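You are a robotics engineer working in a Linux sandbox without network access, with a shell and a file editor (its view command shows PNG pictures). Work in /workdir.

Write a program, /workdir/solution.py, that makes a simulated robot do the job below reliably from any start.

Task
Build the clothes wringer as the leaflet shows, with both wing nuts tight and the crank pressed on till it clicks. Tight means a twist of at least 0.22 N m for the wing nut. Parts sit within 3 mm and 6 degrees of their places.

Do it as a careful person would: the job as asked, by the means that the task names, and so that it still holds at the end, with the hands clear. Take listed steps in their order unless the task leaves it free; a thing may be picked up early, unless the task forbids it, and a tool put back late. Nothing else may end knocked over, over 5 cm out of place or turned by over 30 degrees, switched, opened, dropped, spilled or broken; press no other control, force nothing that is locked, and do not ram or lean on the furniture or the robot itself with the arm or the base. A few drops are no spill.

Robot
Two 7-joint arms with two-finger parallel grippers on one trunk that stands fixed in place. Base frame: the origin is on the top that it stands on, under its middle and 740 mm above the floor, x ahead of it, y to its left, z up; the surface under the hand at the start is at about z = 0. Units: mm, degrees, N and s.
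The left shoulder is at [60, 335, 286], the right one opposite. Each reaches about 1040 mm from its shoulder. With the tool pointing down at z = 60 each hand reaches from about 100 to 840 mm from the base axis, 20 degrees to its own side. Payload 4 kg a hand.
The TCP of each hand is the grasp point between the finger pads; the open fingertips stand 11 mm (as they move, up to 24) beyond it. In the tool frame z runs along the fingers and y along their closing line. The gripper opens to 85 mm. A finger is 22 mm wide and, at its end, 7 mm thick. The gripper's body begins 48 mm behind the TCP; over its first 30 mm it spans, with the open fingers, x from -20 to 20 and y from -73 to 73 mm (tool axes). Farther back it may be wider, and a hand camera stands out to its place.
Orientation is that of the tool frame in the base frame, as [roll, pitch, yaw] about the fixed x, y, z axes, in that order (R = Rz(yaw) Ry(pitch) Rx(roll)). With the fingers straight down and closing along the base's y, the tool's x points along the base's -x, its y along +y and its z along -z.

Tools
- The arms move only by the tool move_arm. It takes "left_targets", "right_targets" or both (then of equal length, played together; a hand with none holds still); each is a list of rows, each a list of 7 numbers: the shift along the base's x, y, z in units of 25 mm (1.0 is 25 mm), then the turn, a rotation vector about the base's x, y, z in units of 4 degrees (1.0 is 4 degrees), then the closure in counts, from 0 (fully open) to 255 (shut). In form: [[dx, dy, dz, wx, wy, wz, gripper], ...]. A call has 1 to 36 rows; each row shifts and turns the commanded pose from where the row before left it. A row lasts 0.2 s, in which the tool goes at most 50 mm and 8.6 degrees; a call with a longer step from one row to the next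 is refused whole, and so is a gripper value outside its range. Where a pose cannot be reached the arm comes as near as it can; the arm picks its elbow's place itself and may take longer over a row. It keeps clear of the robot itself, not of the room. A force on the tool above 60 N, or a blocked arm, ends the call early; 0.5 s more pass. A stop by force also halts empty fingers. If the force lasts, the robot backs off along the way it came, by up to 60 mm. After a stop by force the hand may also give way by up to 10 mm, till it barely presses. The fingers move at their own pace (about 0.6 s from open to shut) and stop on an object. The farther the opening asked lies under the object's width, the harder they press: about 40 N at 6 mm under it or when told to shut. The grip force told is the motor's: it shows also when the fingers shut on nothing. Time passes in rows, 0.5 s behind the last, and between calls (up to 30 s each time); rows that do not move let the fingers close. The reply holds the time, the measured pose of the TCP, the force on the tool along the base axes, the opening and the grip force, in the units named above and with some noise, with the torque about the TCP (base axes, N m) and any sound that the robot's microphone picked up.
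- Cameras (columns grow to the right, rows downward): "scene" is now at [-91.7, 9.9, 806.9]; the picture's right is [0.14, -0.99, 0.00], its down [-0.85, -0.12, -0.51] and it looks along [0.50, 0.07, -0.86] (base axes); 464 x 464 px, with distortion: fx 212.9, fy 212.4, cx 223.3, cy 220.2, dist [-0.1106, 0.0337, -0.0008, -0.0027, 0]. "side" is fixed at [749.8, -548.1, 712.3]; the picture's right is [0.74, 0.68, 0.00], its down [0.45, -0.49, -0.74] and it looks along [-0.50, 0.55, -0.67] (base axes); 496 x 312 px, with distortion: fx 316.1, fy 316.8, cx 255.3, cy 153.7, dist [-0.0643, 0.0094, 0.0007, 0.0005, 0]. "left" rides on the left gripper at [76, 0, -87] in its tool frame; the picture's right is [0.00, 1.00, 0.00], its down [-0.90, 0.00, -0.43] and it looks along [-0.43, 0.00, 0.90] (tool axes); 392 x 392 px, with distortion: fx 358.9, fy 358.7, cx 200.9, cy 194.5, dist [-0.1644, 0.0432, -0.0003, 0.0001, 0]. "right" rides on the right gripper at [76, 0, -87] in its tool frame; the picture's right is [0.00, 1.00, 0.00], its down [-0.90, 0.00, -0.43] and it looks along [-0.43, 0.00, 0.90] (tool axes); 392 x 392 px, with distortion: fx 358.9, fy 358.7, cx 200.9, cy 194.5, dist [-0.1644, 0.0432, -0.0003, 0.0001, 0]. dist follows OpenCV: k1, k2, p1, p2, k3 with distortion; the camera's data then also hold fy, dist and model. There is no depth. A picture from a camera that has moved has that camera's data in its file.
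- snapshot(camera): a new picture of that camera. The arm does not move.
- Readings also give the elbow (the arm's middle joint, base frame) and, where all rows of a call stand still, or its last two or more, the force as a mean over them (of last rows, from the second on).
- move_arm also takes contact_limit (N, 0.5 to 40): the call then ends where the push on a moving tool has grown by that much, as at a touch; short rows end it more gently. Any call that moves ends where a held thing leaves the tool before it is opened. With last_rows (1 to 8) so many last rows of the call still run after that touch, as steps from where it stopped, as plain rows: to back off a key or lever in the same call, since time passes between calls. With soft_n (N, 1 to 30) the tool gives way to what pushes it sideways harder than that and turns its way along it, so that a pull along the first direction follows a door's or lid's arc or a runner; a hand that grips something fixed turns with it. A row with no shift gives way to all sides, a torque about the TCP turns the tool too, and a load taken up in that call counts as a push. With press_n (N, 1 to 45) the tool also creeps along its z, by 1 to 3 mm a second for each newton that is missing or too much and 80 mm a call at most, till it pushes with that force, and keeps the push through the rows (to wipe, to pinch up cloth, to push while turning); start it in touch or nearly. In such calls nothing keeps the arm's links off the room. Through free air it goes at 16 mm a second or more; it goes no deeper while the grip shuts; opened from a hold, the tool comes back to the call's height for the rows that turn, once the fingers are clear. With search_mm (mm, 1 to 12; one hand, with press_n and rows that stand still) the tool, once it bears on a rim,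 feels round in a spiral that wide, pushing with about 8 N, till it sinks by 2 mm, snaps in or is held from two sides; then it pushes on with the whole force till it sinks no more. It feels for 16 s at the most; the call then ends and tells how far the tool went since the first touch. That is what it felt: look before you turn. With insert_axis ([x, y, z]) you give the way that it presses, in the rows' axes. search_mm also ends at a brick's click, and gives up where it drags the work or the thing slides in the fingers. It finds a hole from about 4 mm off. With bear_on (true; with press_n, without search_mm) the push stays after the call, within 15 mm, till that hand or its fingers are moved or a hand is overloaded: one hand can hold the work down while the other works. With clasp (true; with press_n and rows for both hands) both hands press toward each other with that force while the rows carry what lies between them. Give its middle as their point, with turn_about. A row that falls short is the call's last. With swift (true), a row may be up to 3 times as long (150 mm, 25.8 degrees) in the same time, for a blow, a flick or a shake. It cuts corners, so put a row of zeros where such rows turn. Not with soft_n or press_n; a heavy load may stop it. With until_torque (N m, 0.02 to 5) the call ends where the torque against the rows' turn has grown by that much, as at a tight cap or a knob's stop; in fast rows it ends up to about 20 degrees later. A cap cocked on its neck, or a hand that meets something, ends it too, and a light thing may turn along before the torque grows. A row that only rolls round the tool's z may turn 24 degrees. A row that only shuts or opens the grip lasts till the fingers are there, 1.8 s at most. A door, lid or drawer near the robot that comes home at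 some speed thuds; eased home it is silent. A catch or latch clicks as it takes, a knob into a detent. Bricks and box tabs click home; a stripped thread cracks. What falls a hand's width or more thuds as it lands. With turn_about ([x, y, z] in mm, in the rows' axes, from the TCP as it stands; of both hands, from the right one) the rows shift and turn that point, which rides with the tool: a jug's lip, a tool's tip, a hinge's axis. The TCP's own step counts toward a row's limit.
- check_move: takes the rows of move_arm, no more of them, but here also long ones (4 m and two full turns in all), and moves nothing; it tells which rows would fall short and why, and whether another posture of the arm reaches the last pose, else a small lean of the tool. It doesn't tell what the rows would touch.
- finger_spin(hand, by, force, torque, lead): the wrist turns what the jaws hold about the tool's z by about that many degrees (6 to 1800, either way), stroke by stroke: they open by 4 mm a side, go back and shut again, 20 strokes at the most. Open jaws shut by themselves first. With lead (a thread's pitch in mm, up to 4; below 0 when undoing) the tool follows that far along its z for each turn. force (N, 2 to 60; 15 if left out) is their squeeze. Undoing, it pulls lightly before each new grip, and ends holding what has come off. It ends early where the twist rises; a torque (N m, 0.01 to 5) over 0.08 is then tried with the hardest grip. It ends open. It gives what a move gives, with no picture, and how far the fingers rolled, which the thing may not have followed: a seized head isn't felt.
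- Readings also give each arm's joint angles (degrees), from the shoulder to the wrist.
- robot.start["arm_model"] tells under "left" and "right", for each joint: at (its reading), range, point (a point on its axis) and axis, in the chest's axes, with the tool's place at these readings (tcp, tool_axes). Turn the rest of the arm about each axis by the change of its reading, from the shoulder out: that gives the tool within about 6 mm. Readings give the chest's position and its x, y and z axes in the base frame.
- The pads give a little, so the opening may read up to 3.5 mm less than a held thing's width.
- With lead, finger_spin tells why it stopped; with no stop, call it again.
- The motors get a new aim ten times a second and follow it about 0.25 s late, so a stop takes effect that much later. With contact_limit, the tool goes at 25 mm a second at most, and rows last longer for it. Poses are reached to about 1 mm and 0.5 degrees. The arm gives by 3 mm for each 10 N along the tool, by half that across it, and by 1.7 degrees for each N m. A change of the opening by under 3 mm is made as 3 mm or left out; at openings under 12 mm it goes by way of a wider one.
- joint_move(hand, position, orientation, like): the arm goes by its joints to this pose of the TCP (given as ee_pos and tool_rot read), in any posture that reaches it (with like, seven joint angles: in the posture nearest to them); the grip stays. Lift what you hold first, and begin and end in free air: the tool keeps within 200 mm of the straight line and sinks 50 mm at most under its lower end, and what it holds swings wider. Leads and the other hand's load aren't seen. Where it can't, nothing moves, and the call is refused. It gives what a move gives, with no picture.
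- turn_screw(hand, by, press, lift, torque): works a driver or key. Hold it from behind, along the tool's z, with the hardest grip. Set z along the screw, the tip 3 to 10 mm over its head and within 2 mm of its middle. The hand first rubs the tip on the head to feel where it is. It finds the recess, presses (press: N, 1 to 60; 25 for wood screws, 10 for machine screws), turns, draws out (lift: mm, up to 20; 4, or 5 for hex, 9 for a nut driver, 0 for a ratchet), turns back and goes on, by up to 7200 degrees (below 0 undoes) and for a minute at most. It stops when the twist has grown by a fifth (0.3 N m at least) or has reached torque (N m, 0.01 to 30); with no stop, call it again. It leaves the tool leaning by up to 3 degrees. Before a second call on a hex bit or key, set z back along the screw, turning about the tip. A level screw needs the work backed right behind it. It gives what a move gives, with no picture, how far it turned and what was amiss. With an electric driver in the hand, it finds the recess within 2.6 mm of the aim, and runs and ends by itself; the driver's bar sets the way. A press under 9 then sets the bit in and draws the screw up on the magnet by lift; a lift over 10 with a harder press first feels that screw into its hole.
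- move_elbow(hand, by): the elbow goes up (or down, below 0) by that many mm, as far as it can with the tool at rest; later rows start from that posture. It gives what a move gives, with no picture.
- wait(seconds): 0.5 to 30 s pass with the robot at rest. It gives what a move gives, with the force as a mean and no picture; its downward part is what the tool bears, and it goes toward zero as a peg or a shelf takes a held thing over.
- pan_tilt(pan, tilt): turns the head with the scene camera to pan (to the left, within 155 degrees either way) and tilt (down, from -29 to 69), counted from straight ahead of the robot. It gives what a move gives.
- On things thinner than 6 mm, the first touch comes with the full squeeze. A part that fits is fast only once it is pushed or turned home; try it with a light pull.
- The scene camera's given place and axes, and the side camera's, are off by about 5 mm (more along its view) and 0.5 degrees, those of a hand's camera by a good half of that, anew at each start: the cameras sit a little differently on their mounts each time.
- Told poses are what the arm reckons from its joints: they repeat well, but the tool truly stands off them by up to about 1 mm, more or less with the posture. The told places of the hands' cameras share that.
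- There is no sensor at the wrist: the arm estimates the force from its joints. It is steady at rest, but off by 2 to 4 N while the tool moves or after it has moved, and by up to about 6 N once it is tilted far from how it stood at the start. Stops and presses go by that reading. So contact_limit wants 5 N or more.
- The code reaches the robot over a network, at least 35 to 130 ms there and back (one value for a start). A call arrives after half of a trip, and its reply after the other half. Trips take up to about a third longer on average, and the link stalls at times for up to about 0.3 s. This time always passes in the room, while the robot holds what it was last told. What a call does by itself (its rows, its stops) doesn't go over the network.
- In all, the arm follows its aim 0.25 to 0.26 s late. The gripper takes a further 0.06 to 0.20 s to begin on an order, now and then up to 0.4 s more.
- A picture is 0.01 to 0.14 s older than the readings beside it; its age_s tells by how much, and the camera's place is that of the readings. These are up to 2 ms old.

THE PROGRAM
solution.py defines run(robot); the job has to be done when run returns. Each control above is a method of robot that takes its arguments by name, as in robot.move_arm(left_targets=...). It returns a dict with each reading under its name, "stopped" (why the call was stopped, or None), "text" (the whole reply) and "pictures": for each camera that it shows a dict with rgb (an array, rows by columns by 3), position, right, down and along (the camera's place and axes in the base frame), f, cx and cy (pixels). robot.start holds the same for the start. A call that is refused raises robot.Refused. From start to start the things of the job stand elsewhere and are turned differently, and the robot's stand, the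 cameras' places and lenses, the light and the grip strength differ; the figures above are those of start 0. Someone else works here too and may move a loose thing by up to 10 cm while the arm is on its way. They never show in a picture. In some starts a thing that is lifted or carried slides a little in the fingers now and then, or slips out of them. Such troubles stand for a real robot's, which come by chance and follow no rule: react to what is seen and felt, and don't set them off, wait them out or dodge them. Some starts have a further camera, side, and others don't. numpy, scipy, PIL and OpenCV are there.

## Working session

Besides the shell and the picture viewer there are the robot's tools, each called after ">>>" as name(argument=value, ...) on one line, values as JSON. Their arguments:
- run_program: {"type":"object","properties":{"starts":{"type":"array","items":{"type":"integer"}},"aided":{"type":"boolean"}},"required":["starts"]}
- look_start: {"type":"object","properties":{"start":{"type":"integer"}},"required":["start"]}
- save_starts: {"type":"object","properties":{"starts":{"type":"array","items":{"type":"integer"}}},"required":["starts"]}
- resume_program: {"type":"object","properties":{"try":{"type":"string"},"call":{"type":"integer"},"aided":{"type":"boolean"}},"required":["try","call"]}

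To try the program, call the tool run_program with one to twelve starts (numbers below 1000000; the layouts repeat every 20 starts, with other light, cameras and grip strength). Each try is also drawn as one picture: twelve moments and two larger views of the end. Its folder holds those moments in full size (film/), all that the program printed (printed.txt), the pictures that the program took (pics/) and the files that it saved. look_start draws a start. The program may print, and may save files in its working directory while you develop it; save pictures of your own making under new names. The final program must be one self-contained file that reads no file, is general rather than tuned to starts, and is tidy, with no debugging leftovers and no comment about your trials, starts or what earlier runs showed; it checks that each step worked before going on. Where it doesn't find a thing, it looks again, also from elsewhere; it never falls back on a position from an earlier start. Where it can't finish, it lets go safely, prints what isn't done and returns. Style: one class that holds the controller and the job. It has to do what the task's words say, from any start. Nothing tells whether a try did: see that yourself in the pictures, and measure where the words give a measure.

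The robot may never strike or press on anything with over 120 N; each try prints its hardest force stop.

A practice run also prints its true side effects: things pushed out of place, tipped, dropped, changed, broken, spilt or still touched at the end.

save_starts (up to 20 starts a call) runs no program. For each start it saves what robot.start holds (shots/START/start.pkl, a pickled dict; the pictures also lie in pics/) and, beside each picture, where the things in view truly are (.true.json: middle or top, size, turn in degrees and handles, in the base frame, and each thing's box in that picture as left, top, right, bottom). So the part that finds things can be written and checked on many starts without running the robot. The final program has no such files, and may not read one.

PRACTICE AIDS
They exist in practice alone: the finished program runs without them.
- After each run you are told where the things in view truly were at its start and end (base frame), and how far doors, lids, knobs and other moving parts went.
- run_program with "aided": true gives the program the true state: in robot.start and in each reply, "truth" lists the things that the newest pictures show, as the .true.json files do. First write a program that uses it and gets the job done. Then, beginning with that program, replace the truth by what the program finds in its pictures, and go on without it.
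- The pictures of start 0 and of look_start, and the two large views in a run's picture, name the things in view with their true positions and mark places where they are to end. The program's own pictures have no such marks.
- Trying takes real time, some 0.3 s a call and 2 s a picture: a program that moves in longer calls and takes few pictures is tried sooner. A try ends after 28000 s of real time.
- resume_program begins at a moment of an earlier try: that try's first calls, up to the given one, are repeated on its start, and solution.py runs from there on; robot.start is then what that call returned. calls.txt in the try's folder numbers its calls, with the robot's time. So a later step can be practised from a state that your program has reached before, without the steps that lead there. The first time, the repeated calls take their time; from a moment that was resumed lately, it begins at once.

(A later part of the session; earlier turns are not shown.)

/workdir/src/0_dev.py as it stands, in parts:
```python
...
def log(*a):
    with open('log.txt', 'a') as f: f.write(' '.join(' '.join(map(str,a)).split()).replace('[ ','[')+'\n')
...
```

>>> run_program(starts=[3,9,12,26], aided=true)

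```text
start 3: the program ran to its end; ended at 1795 s after 1090 calls; force stops 0; side effects: none; picture: runs/023_start3/film.png
truly, at the start (base frame, mm): wringer frame middle [343.0, 42.0, 101.0], turned -97.0 degrees; drip pan middle [280.0, 293.0, 15.0], turned 0.0 degrees; bearing block middle [187.0, -205.0, 15.0], turned -90.0 degrees; pressure block middle [317.0, -191.0, 18.0], turned -95.0 degrees; bearing block middle [249.0, -205.0, 15.0], turned -90.0 degrees; pressure block middle [373.0, -205.0, 18.0], turned -90.0 degrees; crank roller middle [280.0, 441.0, 24.0], turned -90.0 degrees; top roller middle [265.0, 371.0, 24.0], turned -90.0 degrees; leaf spring middle [280.0, -269.0, 13.0], turned 0.0 degrees; top bar middle [280.0, -351.0, 12.0], turned 0.0 degrees; wing nut middle [197.0, 155.0, 16.0], turned -3.0 degrees; wing nut middle [156.0, 70.0, 13.0], turned 175.0 degrees; wringer crank middle [188.0, -14.0, 17.0], turned -4.0 degrees; wringer leaflet middle [535.0, -220.0, 133.0], turned -90.0 degrees; roller tray middle [280.0, 365.0, 7.0], turned -90.0 degrees; wringer tray middle [280.0, -285.0, 7.0], turned -90.0 degrees
truly, at the end (base frame, mm): wringer frame middle [343.0, 41.0, 101.0], turned -97.0 degrees; drip pan middle [343.0, 40.0, 26.0], turned 82.0 degrees; bearing block middle [355.0, 135.0, 56.0], turned 81.0 degrees; pressure block middle [355.0, 136.0, 132.0], turned -97.0 degrees; bearing block middle [331.0, -53.0, 56.0], turned -98.0 degrees; pressure block middle [331.0, -53.0, 132.0], turned -97.0 degrees; crank roller middle [344.0, 59.0, 73.0], turned -7.0 degrees; top roller middle [344.0, 41.0, 112.0], turned 173.0 degrees; leaf spring middle [342.0, 42.0, 154.0], turned -97.0 degrees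; top bar middle [344.0, 40.0, 174.0], turned 83.0 degrees; wing nut middle [337.0, 137.0, 193.0], turned -32.0 degrees; wing nut middle [159.0, 70.0, 13.0], turned 175.0 degrees; wringer crank middle [188.0, -14.0, 17.0], turned -4.0 degrees; roller tray middle [280.0, 366.0, 7.0], turned -90.0 degrees; wringer tray middle [280.0, -285.0, 7.0], turned -90.0 degrees
drip pan: it does not go in
wing nut: the fingers missed its wings
wing nut: the fingers missed its wings
wing nut: the fingers missed its wings
wing nut: the fingers missed its wings
wing nut: the fingers missed its wings
Not done: wing nut, wing nut, crank

start 9: the program ran to its end; ended at 1400 s after 828 calls; force stops 0; side effects: none; picture: runs/023_start9/film.png
truly, at the start (base frame, mm): wringer frame middle [319.0, -60.0, 101.0], turned -80.0 degrees; drip pan middle [280.0, 193.0, 15.0], turned 0.0 degrees; bearing block middle [187.0, -305.0, 15.0], turned -90.0 degrees; pressure block middle [320.0, -296.0, 18.0], turned 89.0 degrees; bearing block middle [249.0, -305.0, 15.0], turned -90.0 degrees; pressure block middle [391.0, -325.0, 18.0], turned -2.0 degrees; crank roller middle [280.0, 341.0, 24.0], turned -90.0 degrees; top roller middle [265.0, 271.0, 24.0], turned -90.0 degrees; leaf spring middle [280.0, -369.0, 13.0], turned 0.0 degrees; top bar middle [280.0, -451.0, 12.0], turned 0.0 degrees; wing nut middle [177.0, 60.0, 16.0], turned 0.0 degrees; wing nut middle [144.0, -47.0, 13.0], turned 177.0 degrees; wringer crank middle [178.0, -109.0, 17.0], turned 0.0 degrees; wringer leaflet middle [541.0, -304.0, 133.0], turned -91.0 degrees; wringer tray middle [280.0, -385.0, 7.0], turned -90.0 degrees
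truly, at the end (base frame, mm): wringer frame middle [319.0, -60.0, 101.0], turned -80.0 degrees; drip pan middle [319.0, -61.0, 26.0], turned 100.0 degrees; bearing block middle [335.0, -153.0, 56.0], turned 98.0 degrees; pressure block middle [335.0, -154.0, 132.0], turned 100.0 degrees; bearing block middle [303.0, 33.0, 56.0], turned -80.0 degrees; pressure block middle [303.0, 34.0, 132.0], turned -80.0 degrees; crank roller middle [317.0, -42.0, 73.0], turned 10.0 degrees; top roller middle [318.0, -62.0, 112.0], turned 10.0 degrees; leaf spring middle [318.0, -60.0, 154.0], turned 99.0 degrees; top bar middle [319.0, -61.0, 174.0], turned 100.0 degrees; wing nut middle [285.0, 31.0, 193.0], turned -35.0 degrees; wing nut middle [147.0, -47.0, 13.0], turned 177.0 degrees; wringer crank middle [178.0, -109.0, 17.0], turned 0.0 degrees; wringer tray middle [280.0, -385.0, 7.0], turned -90.0 degrees; wringer leaflet middle [541.0, -304.0, 133.0], turned -91.0 degrees; roller tray middle [280.0, 265.0, 7.0], turned -90.0 degrees
wing nut: the fingers missed its wings
wing nut: the fingers missed its wings
wing nut: the fingers missed its wings
wing nut: the fingers missed its wings
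wing nut: the fingers missed its wings
Not done: wing nut, wing nut, crank

start 12: the program ran to its end; ended at 1361 s after 830 calls; force stops 0; side effects: none; picture: runs/023_start12/film.png
truly, at the start (base frame, mm): wringer frame middle [424.0, 120.0, 101.0], turned -167.0 degrees; drip pan middle [330.0, 293.0, 15.0], turned 0.0 degrees; bearing block middle [237.0, -205.0, 15.0], turned -90.0 degrees; pressure block middle [361.0, -205.0, 18.0], turned -90.0 degrees; bearing block middle [303.0, -186.0, 15.0], turned -154.0 degrees; pressure block middle [423.0, -205.0, 18.0], turned -90.0 degrees; crank roller middle [330.0, 441.0, 24.0], turned -90.0 degrees; top roller middle [315.0, 371.0, 24.0], turned -90.0 degrees; leaf spring middle [330.0, -269.0, 13.0], turned 0.0 degrees; top bar middle [330.0, -351.0, 12.0], turned 0.0 degrees; wing nut middle [227.0, 160.0, 16.0], turned 0.0 degrees; wing nut middle [203.0, 85.0, 13.0], turned -162.0 degrees; wringer crank middle [228.0, -9.0, 17.0], turned 0.0 degrees; roller tray middle [330.0, 365.0, 7.0], turned -90.0 degrees; crank tray middle [227.0, 60.0, 8.0], turned -90.0 degrees; wringer leaflet middle [589.0, -205.0, 133.0], turned -91.0 degrees
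truly, at the end (base frame, mm): wringer frame middle [424.0, 120.0, 101.0], turned -167.0 degrees; drip pan middle [425.0, 120.0, 26.0], turned 13.0 degrees; bearing block middle [516.0, 142.0, 56.0], turned 14.0 degrees; pressure block middle [516.0, 142.0, 132.0], turned 14.0 degrees; bearing block middle [332.0, 98.0, 56.0], turned -167.0 degrees; pressure block middle [331.0, 98.0, 132.0], turned 13.0 degrees; crank roller middle [406.0, 115.0, 73.0], turned 103.0 degrees; top roller middle [424.0, 120.0, 112.0], turned -77.0 degrees; leaf spring middle [424.0, 119.0, 154.0], turned 13.0 degrees; top bar middle [424.0, 119.0, 174.0], turned -167.0 degrees; wing nut middle [336.0, 80.0, 201.0], turned -27.0 degrees; wing nut middle [203.0, 85.0, 13.0], turned -162.0 degrees; wringer crank middle [228.0, -9.0, 17.0], turned 0.0 degrees; roller tray middle [330.0, 365.0, 7.0], turned -90.0 degrees; wringer tray middle [330.0, -285.0, 7.0], turned -90.0 degrees
drip pan: the arm did not get there
pressure block: it slipped out of the fingers
pressure block: it does not go in
wing nut: it is not on its stud
wing nut: it is not on its stud
wing nut: it is not on its stud
wing nut: it is not on its stud
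wing nut: it is not on its stud
Not done: wing nut, wing nut, crank

start 26: the program ran to its end; ended at 2069 s after 1196 calls; force stops 0; side effects: none; picture: runs/023_start26/film.png
truly, at the start (base frame, mm): wringer frame middle [327.0, 52.0, 101.0], turned -85.0 degrees; drip pan middle [280.0, 293.0, 15.0], turned 0.0 degrees; bearing block middle [187.0, -205.0, 15.0], turned -90.0 degrees; pressure block middle [311.0, -205.0, 18.0], turned -90.0 degrees; bearing block middle [249.0, -205.0, 15.0], turned -90.0 degrees; pressure block middle [391.0, -182.0, 18.0], turned 16.0 degrees; crank roller middle [280.0, 441.0, 24.0], turned -90.0 degrees; top roller middle [265.0, 371.0, 24.0], turned -90.0 degrees; leaf spring middle [280.0, -269.0, 13.0], turned 0.0 degrees; top bar middle [280.0, -351.0, 12.0], turned 0.0 degrees; wing nut middle [177.0, 160.0, 16.0], turned 0.0 degrees; wing nut middle [195.0, 50.0, 13.0], turned 173.0 degrees; wringer crank middle [178.0, -9.0, 17.0], turned 0.0 degrees; wringer leaflet middle [538.0, -219.0, 133.0], turned -92.0 degrees; wringer tray middle [280.0, -285.0, 7.0], turned -90.0 degrees; roller tray middle [280.0, 365.0, 7.0], turned -90.0 degrees
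truly, at the end (base frame, mm): wringer frame middle [327.0, 52.0, 101.0], turned -85.0 degrees; drip pan middle [328.0, 53.0, 26.0], turned 95.0 degrees; bearing block middle [319.0, 147.0, 56.0], turned 94.0 degrees; pressure block middle [335.0, -42.0, 132.0], turned -85.0 degrees; bearing block middle [335.0, -43.0, 56.0], turned -85.0 degrees; pressure block middle [320.0, 146.0, 132.0], turned 95.0 degrees; crank roller middle [325.0, 70.0, 73.0], turned 5.0 degrees; top roller middle [328.0, 51.0, 112.0], turned -175.0 degrees; leaf spring middle [328.0, 52.0, 154.0], turned 95.0 degrees; top bar middle [328.0, 52.0, 174.0], turned 95.0 degrees; wing nut middle [301.0, 145.0, 194.0], turned -34.0 degrees; wing nut middle [192.0, 50.0, 13.0], turned 174.0 degrees; wringer crank middle [178.0, -9.0, 17.0], turned 0.0 degrees; roller tray middle [280.0, 365.0, 7.0], turned -90.0 degrees; wringer tray middle [280.0, -285.0, 7.0], turned -90.0 degrees
bearing block: it is no longer where it was
bearing block: the arm did not get there
bearing block: it slipped out of the fingers
bearing block: it slipped out of the fingers
leaf spring: it slipped out of the fingers
wing nut: the arm did not get there
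wing nut: the fingers missed its wings
wing nut: the fingers missed its wings
wing nut: the fingers missed its wings
wing nut: the fingers missed its wings
wing nut: the fingers missed its wings
Not done: wing nut, wing nut, crank
```

```bash
cd /workdir; cat > dg.sh <<'EOF'
#!/bin/bash
# digest of a log: no plain calls
grep -v '^#' runs/$1/log.txt | sed 's/np.float64//g; s/array//g; s/\(\.[0-9][0-9]\)[0-9]*/\1/g' | cut -c1-${2:-230}
EOF
chmod +x dg.sh; ./dg.sh 023_start9 200 | head -150
```

```text
calibrate [1.91 -1.38 0.36 1.73 0.73 -5.29 -0.02 0.04 -0.15] [0.86, 0.83, 0.87, 0.8, 0.79, 0.82] [318.51 -60.37 0. 0. 0. 99.45]
calibrate [1.5 -1.08 0.32 3.31 2.47 1.6 0.21 -0.13 -0.24] [0.85, 0.78, 0.8, 0.85, 0.84, 0.78] [318.1 -60.07 0. 0. 0. 99.42]
found leaf spring [279.29 -368.79 3.02] 180 [-0. 0. 1.] 1.51
found crank roller [261.83 340.01 23.26] 0 [-0. -0. 1.] 1.42
found top roller [264.43 269.78 23.13] -180 [0. -0. 1.] 1.41
found bearing block [186.57 -304.73 14.08] -90 [0. -0. 1.] 1.4
found pressure block [390.61 -325.06 17. ] 178 [0. -0. 1.] 1.37
found pressure block [319.92 -295.71 17.08] -90 [0. 0. 1.] 1.37
found bearing block [248.42 -304.91 13.98] 90 [0. 0. 1.] 1.36
found wing nut [142.88 -58.01 12.06] 178 [0. 1. 0.] 1.33
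found top bar [279.25 -451.23 2.81] -180 [-0. 0. 1.] 1.32
found drip pan [278.85 192.15 2.58] 179 [0. -0. 1.] 1.29
found wing nut [176.66 60.4 2.98] 0 [-0. -0. 1.] 1.29
found crank [154.58 -73.79 14.68] -90 [0.09 0.99 0.06] 1.25
missing []
plan crank 1.57 left ((0.41), (1.10), ((0.04), 0), ([9.99, 16.18, 0. , 36.28, 105.38, 105.38]), (88.78), (-70.04))
plan crank 4.5 None None
==== KEEP drip pan 56
inspect drip pan [((1.26), ([279.44, 192.81, 3.34]), 0, ([0., 0., 1.])), ((1.26), ([279.44, 192.81, 3.34]), 180, ([-0., -0., 1.])), ((1.17), ([287.3 , 192.82, 3.64]), 180, ([-0., -0., 1.]))]
plan drip pan 0.32 right ((0.22), (0.00), ((0.08), 0), ([-7.4 , 0. , 29.26, -15.69, 0. , 179.32]), (179.89), (-80.54))
near [0.04 -0.26 0.3 ] [279.49 192.55 3.64] [0.01 0.05 -0.02] 0.83 0.94 TRUE [280.0, 193.0, 15.0] y0.0 t0 d[0.51 0.45 0.36]
near [-0.2 -0.29 0.48] [279.24 192.52 3.83] [-0.06 0.04 0.02] 0.61 0.92 TRUE [280.0, 193.0, 15.0] y0.0 t0 d[0.76 0.48 0.17]
held [0.24 0.09 0.13 0.01 0.22 -0.29] seen [0.1 0.08 -1.91 -0.41 0.45 -0.06] 0.53 0.62 TRUE [280.0, 193.0, 15.0] y0.0 t0 d[1. 0.48 0.17]
watch [1.1 -0.41 1.44 0.65 -0.1 0.19] 1.93 0.65 TRUE [250.0, -72.0, 272.0] y99.0 t0 d[0.44 -0.5 0.15]
frame [-0.18 -0.12 -0.02 0. -0. -0. ] [0.74]
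watch [-0.7 0.19 -0.56 0.49 -0.44 0.1 ] 1.17 0.63 TRUE [320.0, -61.0, 43.0] y99.0 t1 d[0.06 -1.45 1.15]
frame [-0.14 -0.04 -0.02 0. -0. -0.02] [0.73, 0.8]
POKE drip pan (0, 0) -1.19
SEATED drip pan True [-1.15 0.4 1.36 1.22 0.7 0.06] 0.85 0.94 TRUE [319.0, -61.0, 26.0] y100.0 t0 d[0.46 -0.81 -1.33]
==== KEEP bearing block 91
plan bearing block 0.95 right ((0.43), (0.00), ((0.51), 48), ([-0. , -8.28, 24.75, 15.69, -15.69, 89. ]), (179.94), (-170.54))
inspect bearing block [((1.41), ([248.39, -305.31, 14.01]), -90, ([-0., -0., 1.])), ((1.41), ([248.39, -305.31, 14.01]), 90, ([0., 0., 1.])), ((1.24), ([249.1 , -305.33, 15.7 ]), 90, ([0., 1., -0.]))]
plan bearing block 0.95 right ((0.43), (0.00), ((0.51), 48), ([0. , 8.28, 24.75, -15.69, -15.69, -89. ]), (-179.67), (-170.54))
near [-1.22 0.02 0.19] [247.17 -305.28 14.2 ] [-0. -0.01 -1.5 ] 0.92 0.85 TRUE [249.0, -305.0, 15.0] y-90.0 t0 d[-0.32 1.82 0.8 ]
near [-0.98 0.09 0.89] [247.42 -305.22 14.9 ] [-0.01 -0. -1.57] 0.84 0.82 TRUE [249.0, -305.0, 15.0] y-90.0 t0 d[-0.25 1.58 0.1 ]
held [0.82 -0.06 0.1 0.13 -0.45 0.79] seen [0.45 -0.05 0.61 0.14 -0.32 0.82] 0.83 0.84 TRUE [249.0, -305.0, 15.0] y-91.0 t0 d[-0.5 1.8 0.1]
watch [0.87 -0.06 1.71 -0.01 1.8 -0.02] 2.41 0.85 TRUE [234.0, 22.0, 263.0] y-79.0 t3 d[0.32 1.83 -2.19]
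frame [0.21 0.11 0.03 -0. 0. 0.01] [0.83]
watch [-0.87 0.08 0.85 0.01 0.83 0.03] 0.95 0.87 TRUE [302.0, 33.0, 183.0] y-80.0 t2 d[0.43 0.93 -0.42]
frame [0.19 0.12 0.19 -0. 0. -0.05] [0.83, 0.86]
POKE bearing block (0, 0) 21.02
watch [0.02 0. -1.29 -0.01 0.57 -0.14] 1.36 0.53 TRUE [303.0, 33.0, 132.0] y-80.0 t2 d[0.37 0.82 -0.24]
frame [0.09 0.03 0.7 -0. -0. -0.04] [0.85, 0.89]
POKE bearing block (1, 0) 0.77
SEATED bearing block True [-0.79 0.65 0.44 -0.07 0.07 -0.08] 0.89 0.45 TRUE [303.0, 33.0, 56.0] y-80.0 t0 d[0.44 -0.69 -0.44]
==== KEEP bearing block 128
inspect bearing block [((1.49), ([186.55, -305.3 , 13.91]), 90, ([0., 0., 1.])), ((1.49), ([186.55, -305.3 , 13.91]), -90, ([-0., -0., 1.])), ((1.18), ([187.09, -305.24, 15.65]), 89, ([0., 1., -0.]))]
plan bearing block 1.3 left ((0.77), (0.00), ((0.51), 48), ([-0. , -8.28, 24.75, 15.69, 15.69, -89. ]), (-0.00), (-170.58))
near [-0.08 0.87 0.03] [186.47 -304.43 13.93] [0.01 0. -0.12] 0.88 0.87 TRUE [187.0, -305.0, 15.0] y-90.0 t0 d[-0.57 -0.53 1.07]
near [-0.02 0.78 -0.25] [186.53 -304.52 13.66] [0.02 -0. -0.46] 0.9 0.85 TRUE [187.0, -305.0, 15.0] y-90.0 t0 d[-0.48 -0.47 1.35]
held [-0.11 -0.1 -0.25 -0.18 0.2 0.77] seen [-0.39 -0.13 0.21 -0.2 0.11 0.76] 0.83 0.84 TRUE [187.0, -305.0, 15.0] y-90.0 t0 d[-0.76 -0.58 1.35]
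watch [0.36 -0.03 0.01 0.04 -0.32 -0.22] 0.23 0.84 TRUE [265.0, -166.0, 267.0] y100.0 t1 d[-0.64 0.51 1.44]
frame [0.17 -0.33 -0.22 0. -0. -0.01] [0.8]
watch [0.16 -0.04 0.44 0.03 -0.58 -0.35] 0.47 0.89 TRUE [335.0, -154.0, 185.0] y100.0 t0 d[0.18 1.03 1.41]
frame [0.2 -0.35 -0.36 0. -0. 0.01] [0.8, 0.78]
POKE bearing block (0, 0) 71.4
watch [0.12 -0.04 0.44 0.03 -0.5 -0.39] 0.47 0.89 TRUE [335.0, -154.0, 184.0] y100.0 t0 d[-0.04 1.19 1.1 ]
frame [0.19 -0.35 -0.38 0. -0.01 0.01] [0.8, 0.84]
POKE bearing block (1, 0) 72.02
watch [0.11 -0.04 0.41 0.03 -0.45 -0.39] 0.43 0.89 TRUE [335.0, -153.0, 184.0] y100.0 t0 d[-0.49 1.05 1.6 ]
frame [0.22 -0.37 -0.4 0. -0. 0. ] [0.8, 0.83]
POKE bearing block (-1, 0) 72.23
watch [0.18 -0.02 0.31 0.06 -0.45 -0.3 ] 0.32 0.88 TRUE [334.0, -155.0, 184.0] y100.0 t1 d[0.02 0.87 1.45]
frame [0.07 -0.26 -0.29 0. -0.01 -0. ] [0.83, 0.79]
POKE bearing block (0, 1) 53.46
watch [0.11 -0.05 0.26 0.08 -0.09 -0.13] 0.28 0.82 TRUE [334.0, -154.0, 166.0] y100.0 t0 d[-0.49 0.55 1.34]
frame [0.01 -0.43 -0.44 0. -0.01 -0. ] [0.85, 0.88]
POKE bearing block (0, -1) 0.11
SEATED bearing block True [0.95 -0.29 0.16 0.06 0.09 -0.17] 0.82 0.34 TRUE [334.0, -153.0, 56.0] y98.0 t0 d[-0.23 -0.19 -0.16]
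==== KEEP crank roller 182
inspect crank roller [((1.33), ([261.8 , 340.22, 23.68]), 0, ([0., 0., 1.])), ((1.17), ([261.69, 340.23, 23.86]), 180, ([-0., 0., 1.])), ((1.05), ([258.2 , 340.23, 23.18]), 0, ([0., 0., 1.]))]
plan crank roller 0.76 left ((0.70), (0.00), ((0.04), 0), ([-12.2 , 0. , 12.43, 0. , 20. , 0. ]), (-0.16), (99.41))
near [0.06 0.85 0.7 ] [261.86 341.07 24.38] [0.02 -0.07 0.04] 0.77 0.74 TRUE [280.0, 341.0, 24.0] y-90.0 t90 d[0.14 -0.07 -0.38]
near [0.08 0.98 0.79] [261.88 341.21 24.47] [0.03 -0.16 -0.01] 0.71 0.61 TRUE [280.0, 341.0, 24.0] y-90.0 t90 d[0.11 -0.21 -0.47]
held [-0.34 0.15 0.36 0.34 0.02 -0.25] seen [-0.22 0.15 0.14 0.35 -0.26 -0.25] 0.76 0.75 TRUE [280.0, 341.0, 24.0] y-90.0 t90 d[0.22 -0.28 -0.47]
watch [0.81 -0. 0.14 -0.02 -0.15 0.09] 0.87 0.67 TRUE [246.0, -54.0, 278.0] y9.0 t90 d[-0.47 -0.32 0.94]
frame [0.52 -0.12 -0.07 -0. 0. -0.02] [0.81]
watch [-0.34 -0.01 -0.23 -0.01 0.39 0.07] 0.76 0.87 TRUE [316.0, -42.0, 96.0] y9.0 t90 d[-0.03 -1.05 0.55]
frame [0.5 -0.02 -0.3 -0.01 -0. -0.06] [0.81, 0.83]
POKE crank roller (0, 0) 0.38
SEATED crank roller True [-0.15 0.35 0.12 -0. -0.09 -0.21] 0.79 0.88 TRUE [315.0, -42.0, 73.0] y9.0 t90 d[0.49 -0.12 0.47]
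==== KEEP top roller 215
inspect top roller [((1.48), ([264.34, 270.27, 22.96]), 180, ([-0., -0., 1.])), ((1.48), ([264.34, 270.27, 22.96]), 0, ([0., 0., 1.])), ((1.24), ([269.48, 270.28, 22.99]), 0, ([-0., 0., 1.]))]
plan top roller 0.28 right ((0.26), (0.00), ((0.01), 0), ([-16.04, 0. , 13.45, 0. , 10. , 0. ]), (179.95), (-80.54))
near [0.24 0.14 0.12] [264.58 270.41 23.07] [0. -0.02 -0.08] 0.88 0.85 TRUE [265.0, 271.0, 24.0] y-90.0 t90 d[-0.42 -0.59 0.93]
near [0.16 0.22 0.33] [264.5 270.5 23.29] [-0.01 -0.12 -0.05] 0.86 0.84 TRUE [265.0, 271.0, 24.0] y-90.0 t90 d[-0.5 -0.5 0.71]
held [0.86 0.02 -0.66 0.23 -0.23 0.36] seen [0.89 0.04 -0.86 0.23 -0.11 0.38] 0.81 0.82 TRUE [265.0, 271.0, 24.0] y-90.0 t90 d[-0.94 -0.57 0.71]
watch [1.77 0.03 0.47 -0. -0.17 0.01] 1.81 0.84 TRUE [250.0, -72.0, 278.0] y10.0 t90 d[-0.57 0.69 1.15]
frame [-0.22 -0.09 -0.07 0. -0. 0.01] [0.88]
watch [0.04 -0.02 -0.14 0.01 0.54 -0.07] 0.85 0.8 TRUE [318.0, -62.0, 180.0] y10.0 t90 d[0.92 0.01 0.9 ]
frame [-0.19 -0.07 -0.14 0. -0. 0.02] [0.89, 0.85]
POKE top roller (0, 0) -0.22
SEATED top roller True [-2.27 0.74 0.09 0. -0.39 0.02] 0.86 0.87 TRUE [319.0, -62.0, 112.0] y10.0 t90 d[0.57 -0.96 -0.4 ]
==== KEEP pressure block 251
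plan pressure block 0.37 right ((0.07), (0.00), ((0.29), 0), ([0. , 8.2 , 28.85, -7.85, 7.85, 89.75]), (-91.50), (-170.54))
inspect pressure block [((1.34), ([390.19, -325.43, 17.17]), -2, ([-0., -0., 1.])), ((1.34), ([390.19, -325.43, 17.17]), 178, ([0., 0., 1.])), ((1.03), ([389.86, -324.5 , 15.78]), -1, ([-0., 1., -0.])
plan pressure block 0.37 right ((0.07), (0.00), ((0.29), 0), ([-0. , -8.2 , 28.85, 7.85, 7.85, -89.75]), (-91.51), (-170.54))
near [-0.08 -0.5 0.11] [390.11 -325.94 17.28] [0.03 0. -1.19] 0.78 0.8 TRUE [391.0, -325.0, 18.0] y-2.0 t0 d[0.84 0.98 0.72]
near [-0.01 -0.49 0.42] [390.19 -325.93 17.59] [0.06 -0.04 -0.57] 0.86 0.83 TRUE [391.0, -325.0, 18.0] y-2.0 t0 d[0.78 0.96 0.41]
held [0.63 0.09 0.27 0.03 -0.02 0.08] seen [0.1 0.1 1.09 0.17 0.1 0.18] 0.82 0.86 TRUE [390.0, -325.0, 18.0] y-2.0 t0 d[0.43 0.83 0.41]
watch [-0.63 -0.01 1.05 -0.02 -0.04 0.13] 1.24 0.78 TRUE [234.0, 22.0, 261.0] y-81.0 t0 d[-0.03 0.78 0.48]
frame [0.04 -0.33 -0.1 -0. 0. -0.01] [0.92]
watch [-0.14 -0.05 0.75 -0.07 -0.57 0.16] 0.91 0.8 TRUE [303.0, 34.0, 188.0] y-80.0 t0 d[-0.63 0.68 0.72]
frame [0.09 -0.34 -0.09 -0. 0. 0.02] [0.92, 0.83]
POKE pressure block (0, 0) 0.36
SEATED pressure block True [-0.39 -0.34 -0.17 0.01 0.28 0.51] 0.79 0.67 TRUE [303.0, 34.0, 132.0] y-80.0 t1 d[1.02 0.12 0.68]
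==== KEEP pressure block 284
inspect pressure block [((1.35), ([319.49, -296.81, 17.07]), -91, ([-0., 0., 1.])), ((1.35), ([319.49, -296.81, 17.07]), 89, ([0., -0., 1.])), ((0.99), ([319.15, -297.02, 15.85]), -90, ([-0., 1., -0.]
plan pressure block 0.57 right ((0.27), (7.56e-05), ((0.29), 0), ([0. , 8.2 , 28.85, -7.85, -7.85, -89.75]), (179.46), (-170.54))
near [-1.41 0.39 0.06] [318.08 -296.42 17.13] [0.01 -0.01 -0.44] 0.84 0.77 TRUE [320.0, -296.0, 18.0] y89.0 t0 d[-0.45 1.91 0.87]
near [-1.54 0.31 -0.07] [317.95 -296.5 17. ] [0.03 -0.02 -0.72] 0.79 0.77 TRUE [320.0, -296.0, 18.0] y89.0 t0 d[-0.54 2.04 0.99]
held [1.27 0.07 -0.19 0.16 -0.39 0.15] seen [0.45 0.04 0.48 0.1 0.47 0.19] 0.79 0.83 TRUE [320.0, -296.0, 18.0] y89.0 t0 d[-0.57 2.23 1. ]
watch [0.43 0.08 1.45 0.05 0.15 -0.01] 1.55 0.85 TRUE [266.0, -166.0, 260.0] y100.0 t1 d[0.26 1.67 -0.72]
frame [0.11 0.02 -0. -0. 0. -0.02] [0.93]
watch [-0.25 0.07 0.42 0.06 -0.09 0.01] 0.52 0.84 TRUE [335.0, -154.0, 188.0] y99.0 t1 d[-0.1 2.13 0.6 ]
frame [0.14 -0.07 0.07 -0. -0.01 0.01] [0.92, 0.84]
POKE pressure block (0, 0) 13.66
watch [0.38 -0.13 -0.99 0.11 1.21 0.12] 1.46 0.68 TRUE [335.0, -154.0, 153.0] y100.0 t1 d[-0.55 2.31 0.93]
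frame [0.3 0.6 -0.08 0. -0. 0.02] [0.93, 0.85]
POKE pressure block (1, 0) 14.01
watch [-0.26 0.05 -0.12 0.02 1.75 -0.08] 0.82 0.8 TRUE [334.0, -153.0, 153.0] y99.0 t1 d[-0.23 1.71 1.06]
frame [0.29 -0.25 -0.03 0. -0.01 0.04] [0.88, 0.7]
POKE pressure block (-1, 0) -0.13
SEATED pressure block True [-0.54 0.12 0.06 0.04 0.03 -0.01] 0.88 0.61 TRUE [335.0, -154.0, 132.0] y99.0 t0 d[0.47 -1.01 0.44]
==== KEEP leaf spring 324
inspect leaf spring [((1.48), ([279.29, -368.84, 3.22]), 0, ([-0., -0., 1.])), ((1.48), ([279.29, -368.84, 3.22]), 180, ([0., 0., 1.])), ((1.23), ([271.6 , -368.83, 3.05]), 180, ([-0., 0., 1.]))]
plan leaf spring 0.4 right ((0.32), (0.07), ((0.00), 0), ([14.2 , -0. , 28.85, 15.69, -0. , 179.32]), (179.97), (-80.54))
near [-0.45 -0.51 0.11] [278.84 -369.35 3.33] [0. 0. -0.11] 1.0 0.87 TRUE [280.0, -369.0, 13.0] y0.0 t0 d[1.16 0.36 0.67]
near [-0.87 -0.52 0.14] [278.42 -369.37 3.36] [-0. 0.01 -0.1 ] 0.98 0.78 TRUE [280.0, -369.0, 13.0] y0.0 t0 d[1.58 0.37 0.64]
held [0.4 0.02 -0.41 0.29 -0.08 -0.24] seen [0.48 0.03 -0.36 0.34 -0.31 -0.27] 0.98 0.98 TRUE [280.0, -370.0, 13.0] y0.0 t0 d[1.79 0.08 0.64]
watch [0.1 0.03 0.91 0. 1.25 0.12] 1.64 0.95 TRUE [250.0, -71.0, 269.0] y99.0 t1 d[1.23 -0.45 -1.06]
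frame [0.17 0.06 -0.04 -0. 0. -0. ] [0.81]
watch [0.01 0.07 -0.33 -0.02 0.05 0.02] 0.33 0.91 TRUE [319.0, -59.0, 182.0] y99.0 t0 d[1.67 -1.02 0.45]
frame [-0.36 -0.02 -0.21 0. -0. -0.02] [0.82, 0.83]
POKE leaf spring (0, 0) 0.07
SEATED leaf spring True [-0.23 0.12 -0.17 0.09 0.27 -0.24] 0.98 0.87 TRUE [319.0, -60.0, 154.0] y99.0 t0 d[0.52 -0.66 -0.33]
==== KEEP top bar 356
inspect top bar [((1.41), ([279.82, -451.14, 3.26]), 180, ([0., -0., 1.])), ((1.41), ([279.76, -451.14, 3.25]), 180, ([-0., -0., 1.])), ((1.41), ([279.82, -451.14, 3.26]), 0, ([-0., 0., 1.]))]
plan top bar 0.39 right ((0.36), (0.03), ((0.00), 0), ([-18.4 , 0. , 24.26, 0. , -10. , 0. ]), (179.89), (-80.54))
near [-1.07 -0.09 0.3 ] [278.75 -451.23 3.56] [0.01 0. 0. ] 0.99 0.79 TRUE [280.0, -451.0, 12.0] y0.0 t0 d[-1.25 -0.24 0.44]
near [-1.38 -0.18 0.48] [278.44 -451.33 3.74] [0.04 -0.12 -0.01] 0.99 0.76 TRUE [280.0, -451.0, 12.0] y0.0 t0 d[-1.56 -0.33 0.26]
held [0.7 0.01 -0.91 -0.08 0.02 -0.06] seen [0.71 0.01 -1.05 -0.06 0.04 -0.07] 0.94 0.95 TRUE [280.0, -450.0, 12.0] y0.0 t0 d[-1.25 -0.77 0.26]
watch [0.26 -0.01 -0.02 0. 0.03 0.03] 0.28 0.9 TRUE [250.0, -71.0, 275.0] y100.0 t0 d[-1.19 0.39 0.28]
frame [-0.58 0.06 0. -0. -0. -0.01] [0.73]
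watch [0.16 -0.02 0.04 0.02 0. 0.01] 0.17 0.9 TRUE [319.0, -61.0, 217.0] y100.0 t0 d[-0.22 0.51 -0.17]
frame [-0.58 0.06 0. -0. -0. -0.01] [0.73, 0.0]
POKE top bar (0, 0) -0.13
SEATED top bar True [-0.19 0.17 -0.05 -0.01 0.08 0.11] 0.92 0.74 TRUE [319.0, -61.0, 174.0] y100.0 t0 d[-0.52 -0.55 0.05]
==== KEEP wing nut 388
plan wing nut 0.04 right ((0.01), (0.02), ((0.00), 0), ([0. , 0. , 27.8, -0. , -0. , -90. ]), (-90.32), (-110.54))
```

```bash
cd /workdir && ls && wc -l src/* && cat mk.sh dg.sh
```

```text
dev
dg.sh
mk.sh
pics
runs
shots
solution.py
src
src_old
start0
tab.py
   69 src/0_dev.py
  115 src/1_geo.py
  247 src/2_parts.py
  244 src/3_vis.py
  576 src/4_ctl.py
   91 src/exp1.py
   19 src/exp2.py
  109 src/exp3.py
   16 src/exp4.py
 1486 total
#!/bin/bash
# dev build: mk.sh [resume state file]
cd /workdir/src; (cat 1_geo.py; if [ -n "$1" ]; then echo "RESUME='$1'"; else echo "RESUME=None"; fi; cat 0_dev.py 2_parts.py 3_vis.py 4_ctl.py) > ../solution.py; cd ..; python3 -c "import solution"
#!/bin/bash
# digest of a log: no plain calls
grep -v '^#' runs/$1/log.txt | sed 's/np.float64//g; s/array//g; s/\(\.[0-9][0-9]\)[0-9]*/\1/g' | cut -c1-${2:-230}
```

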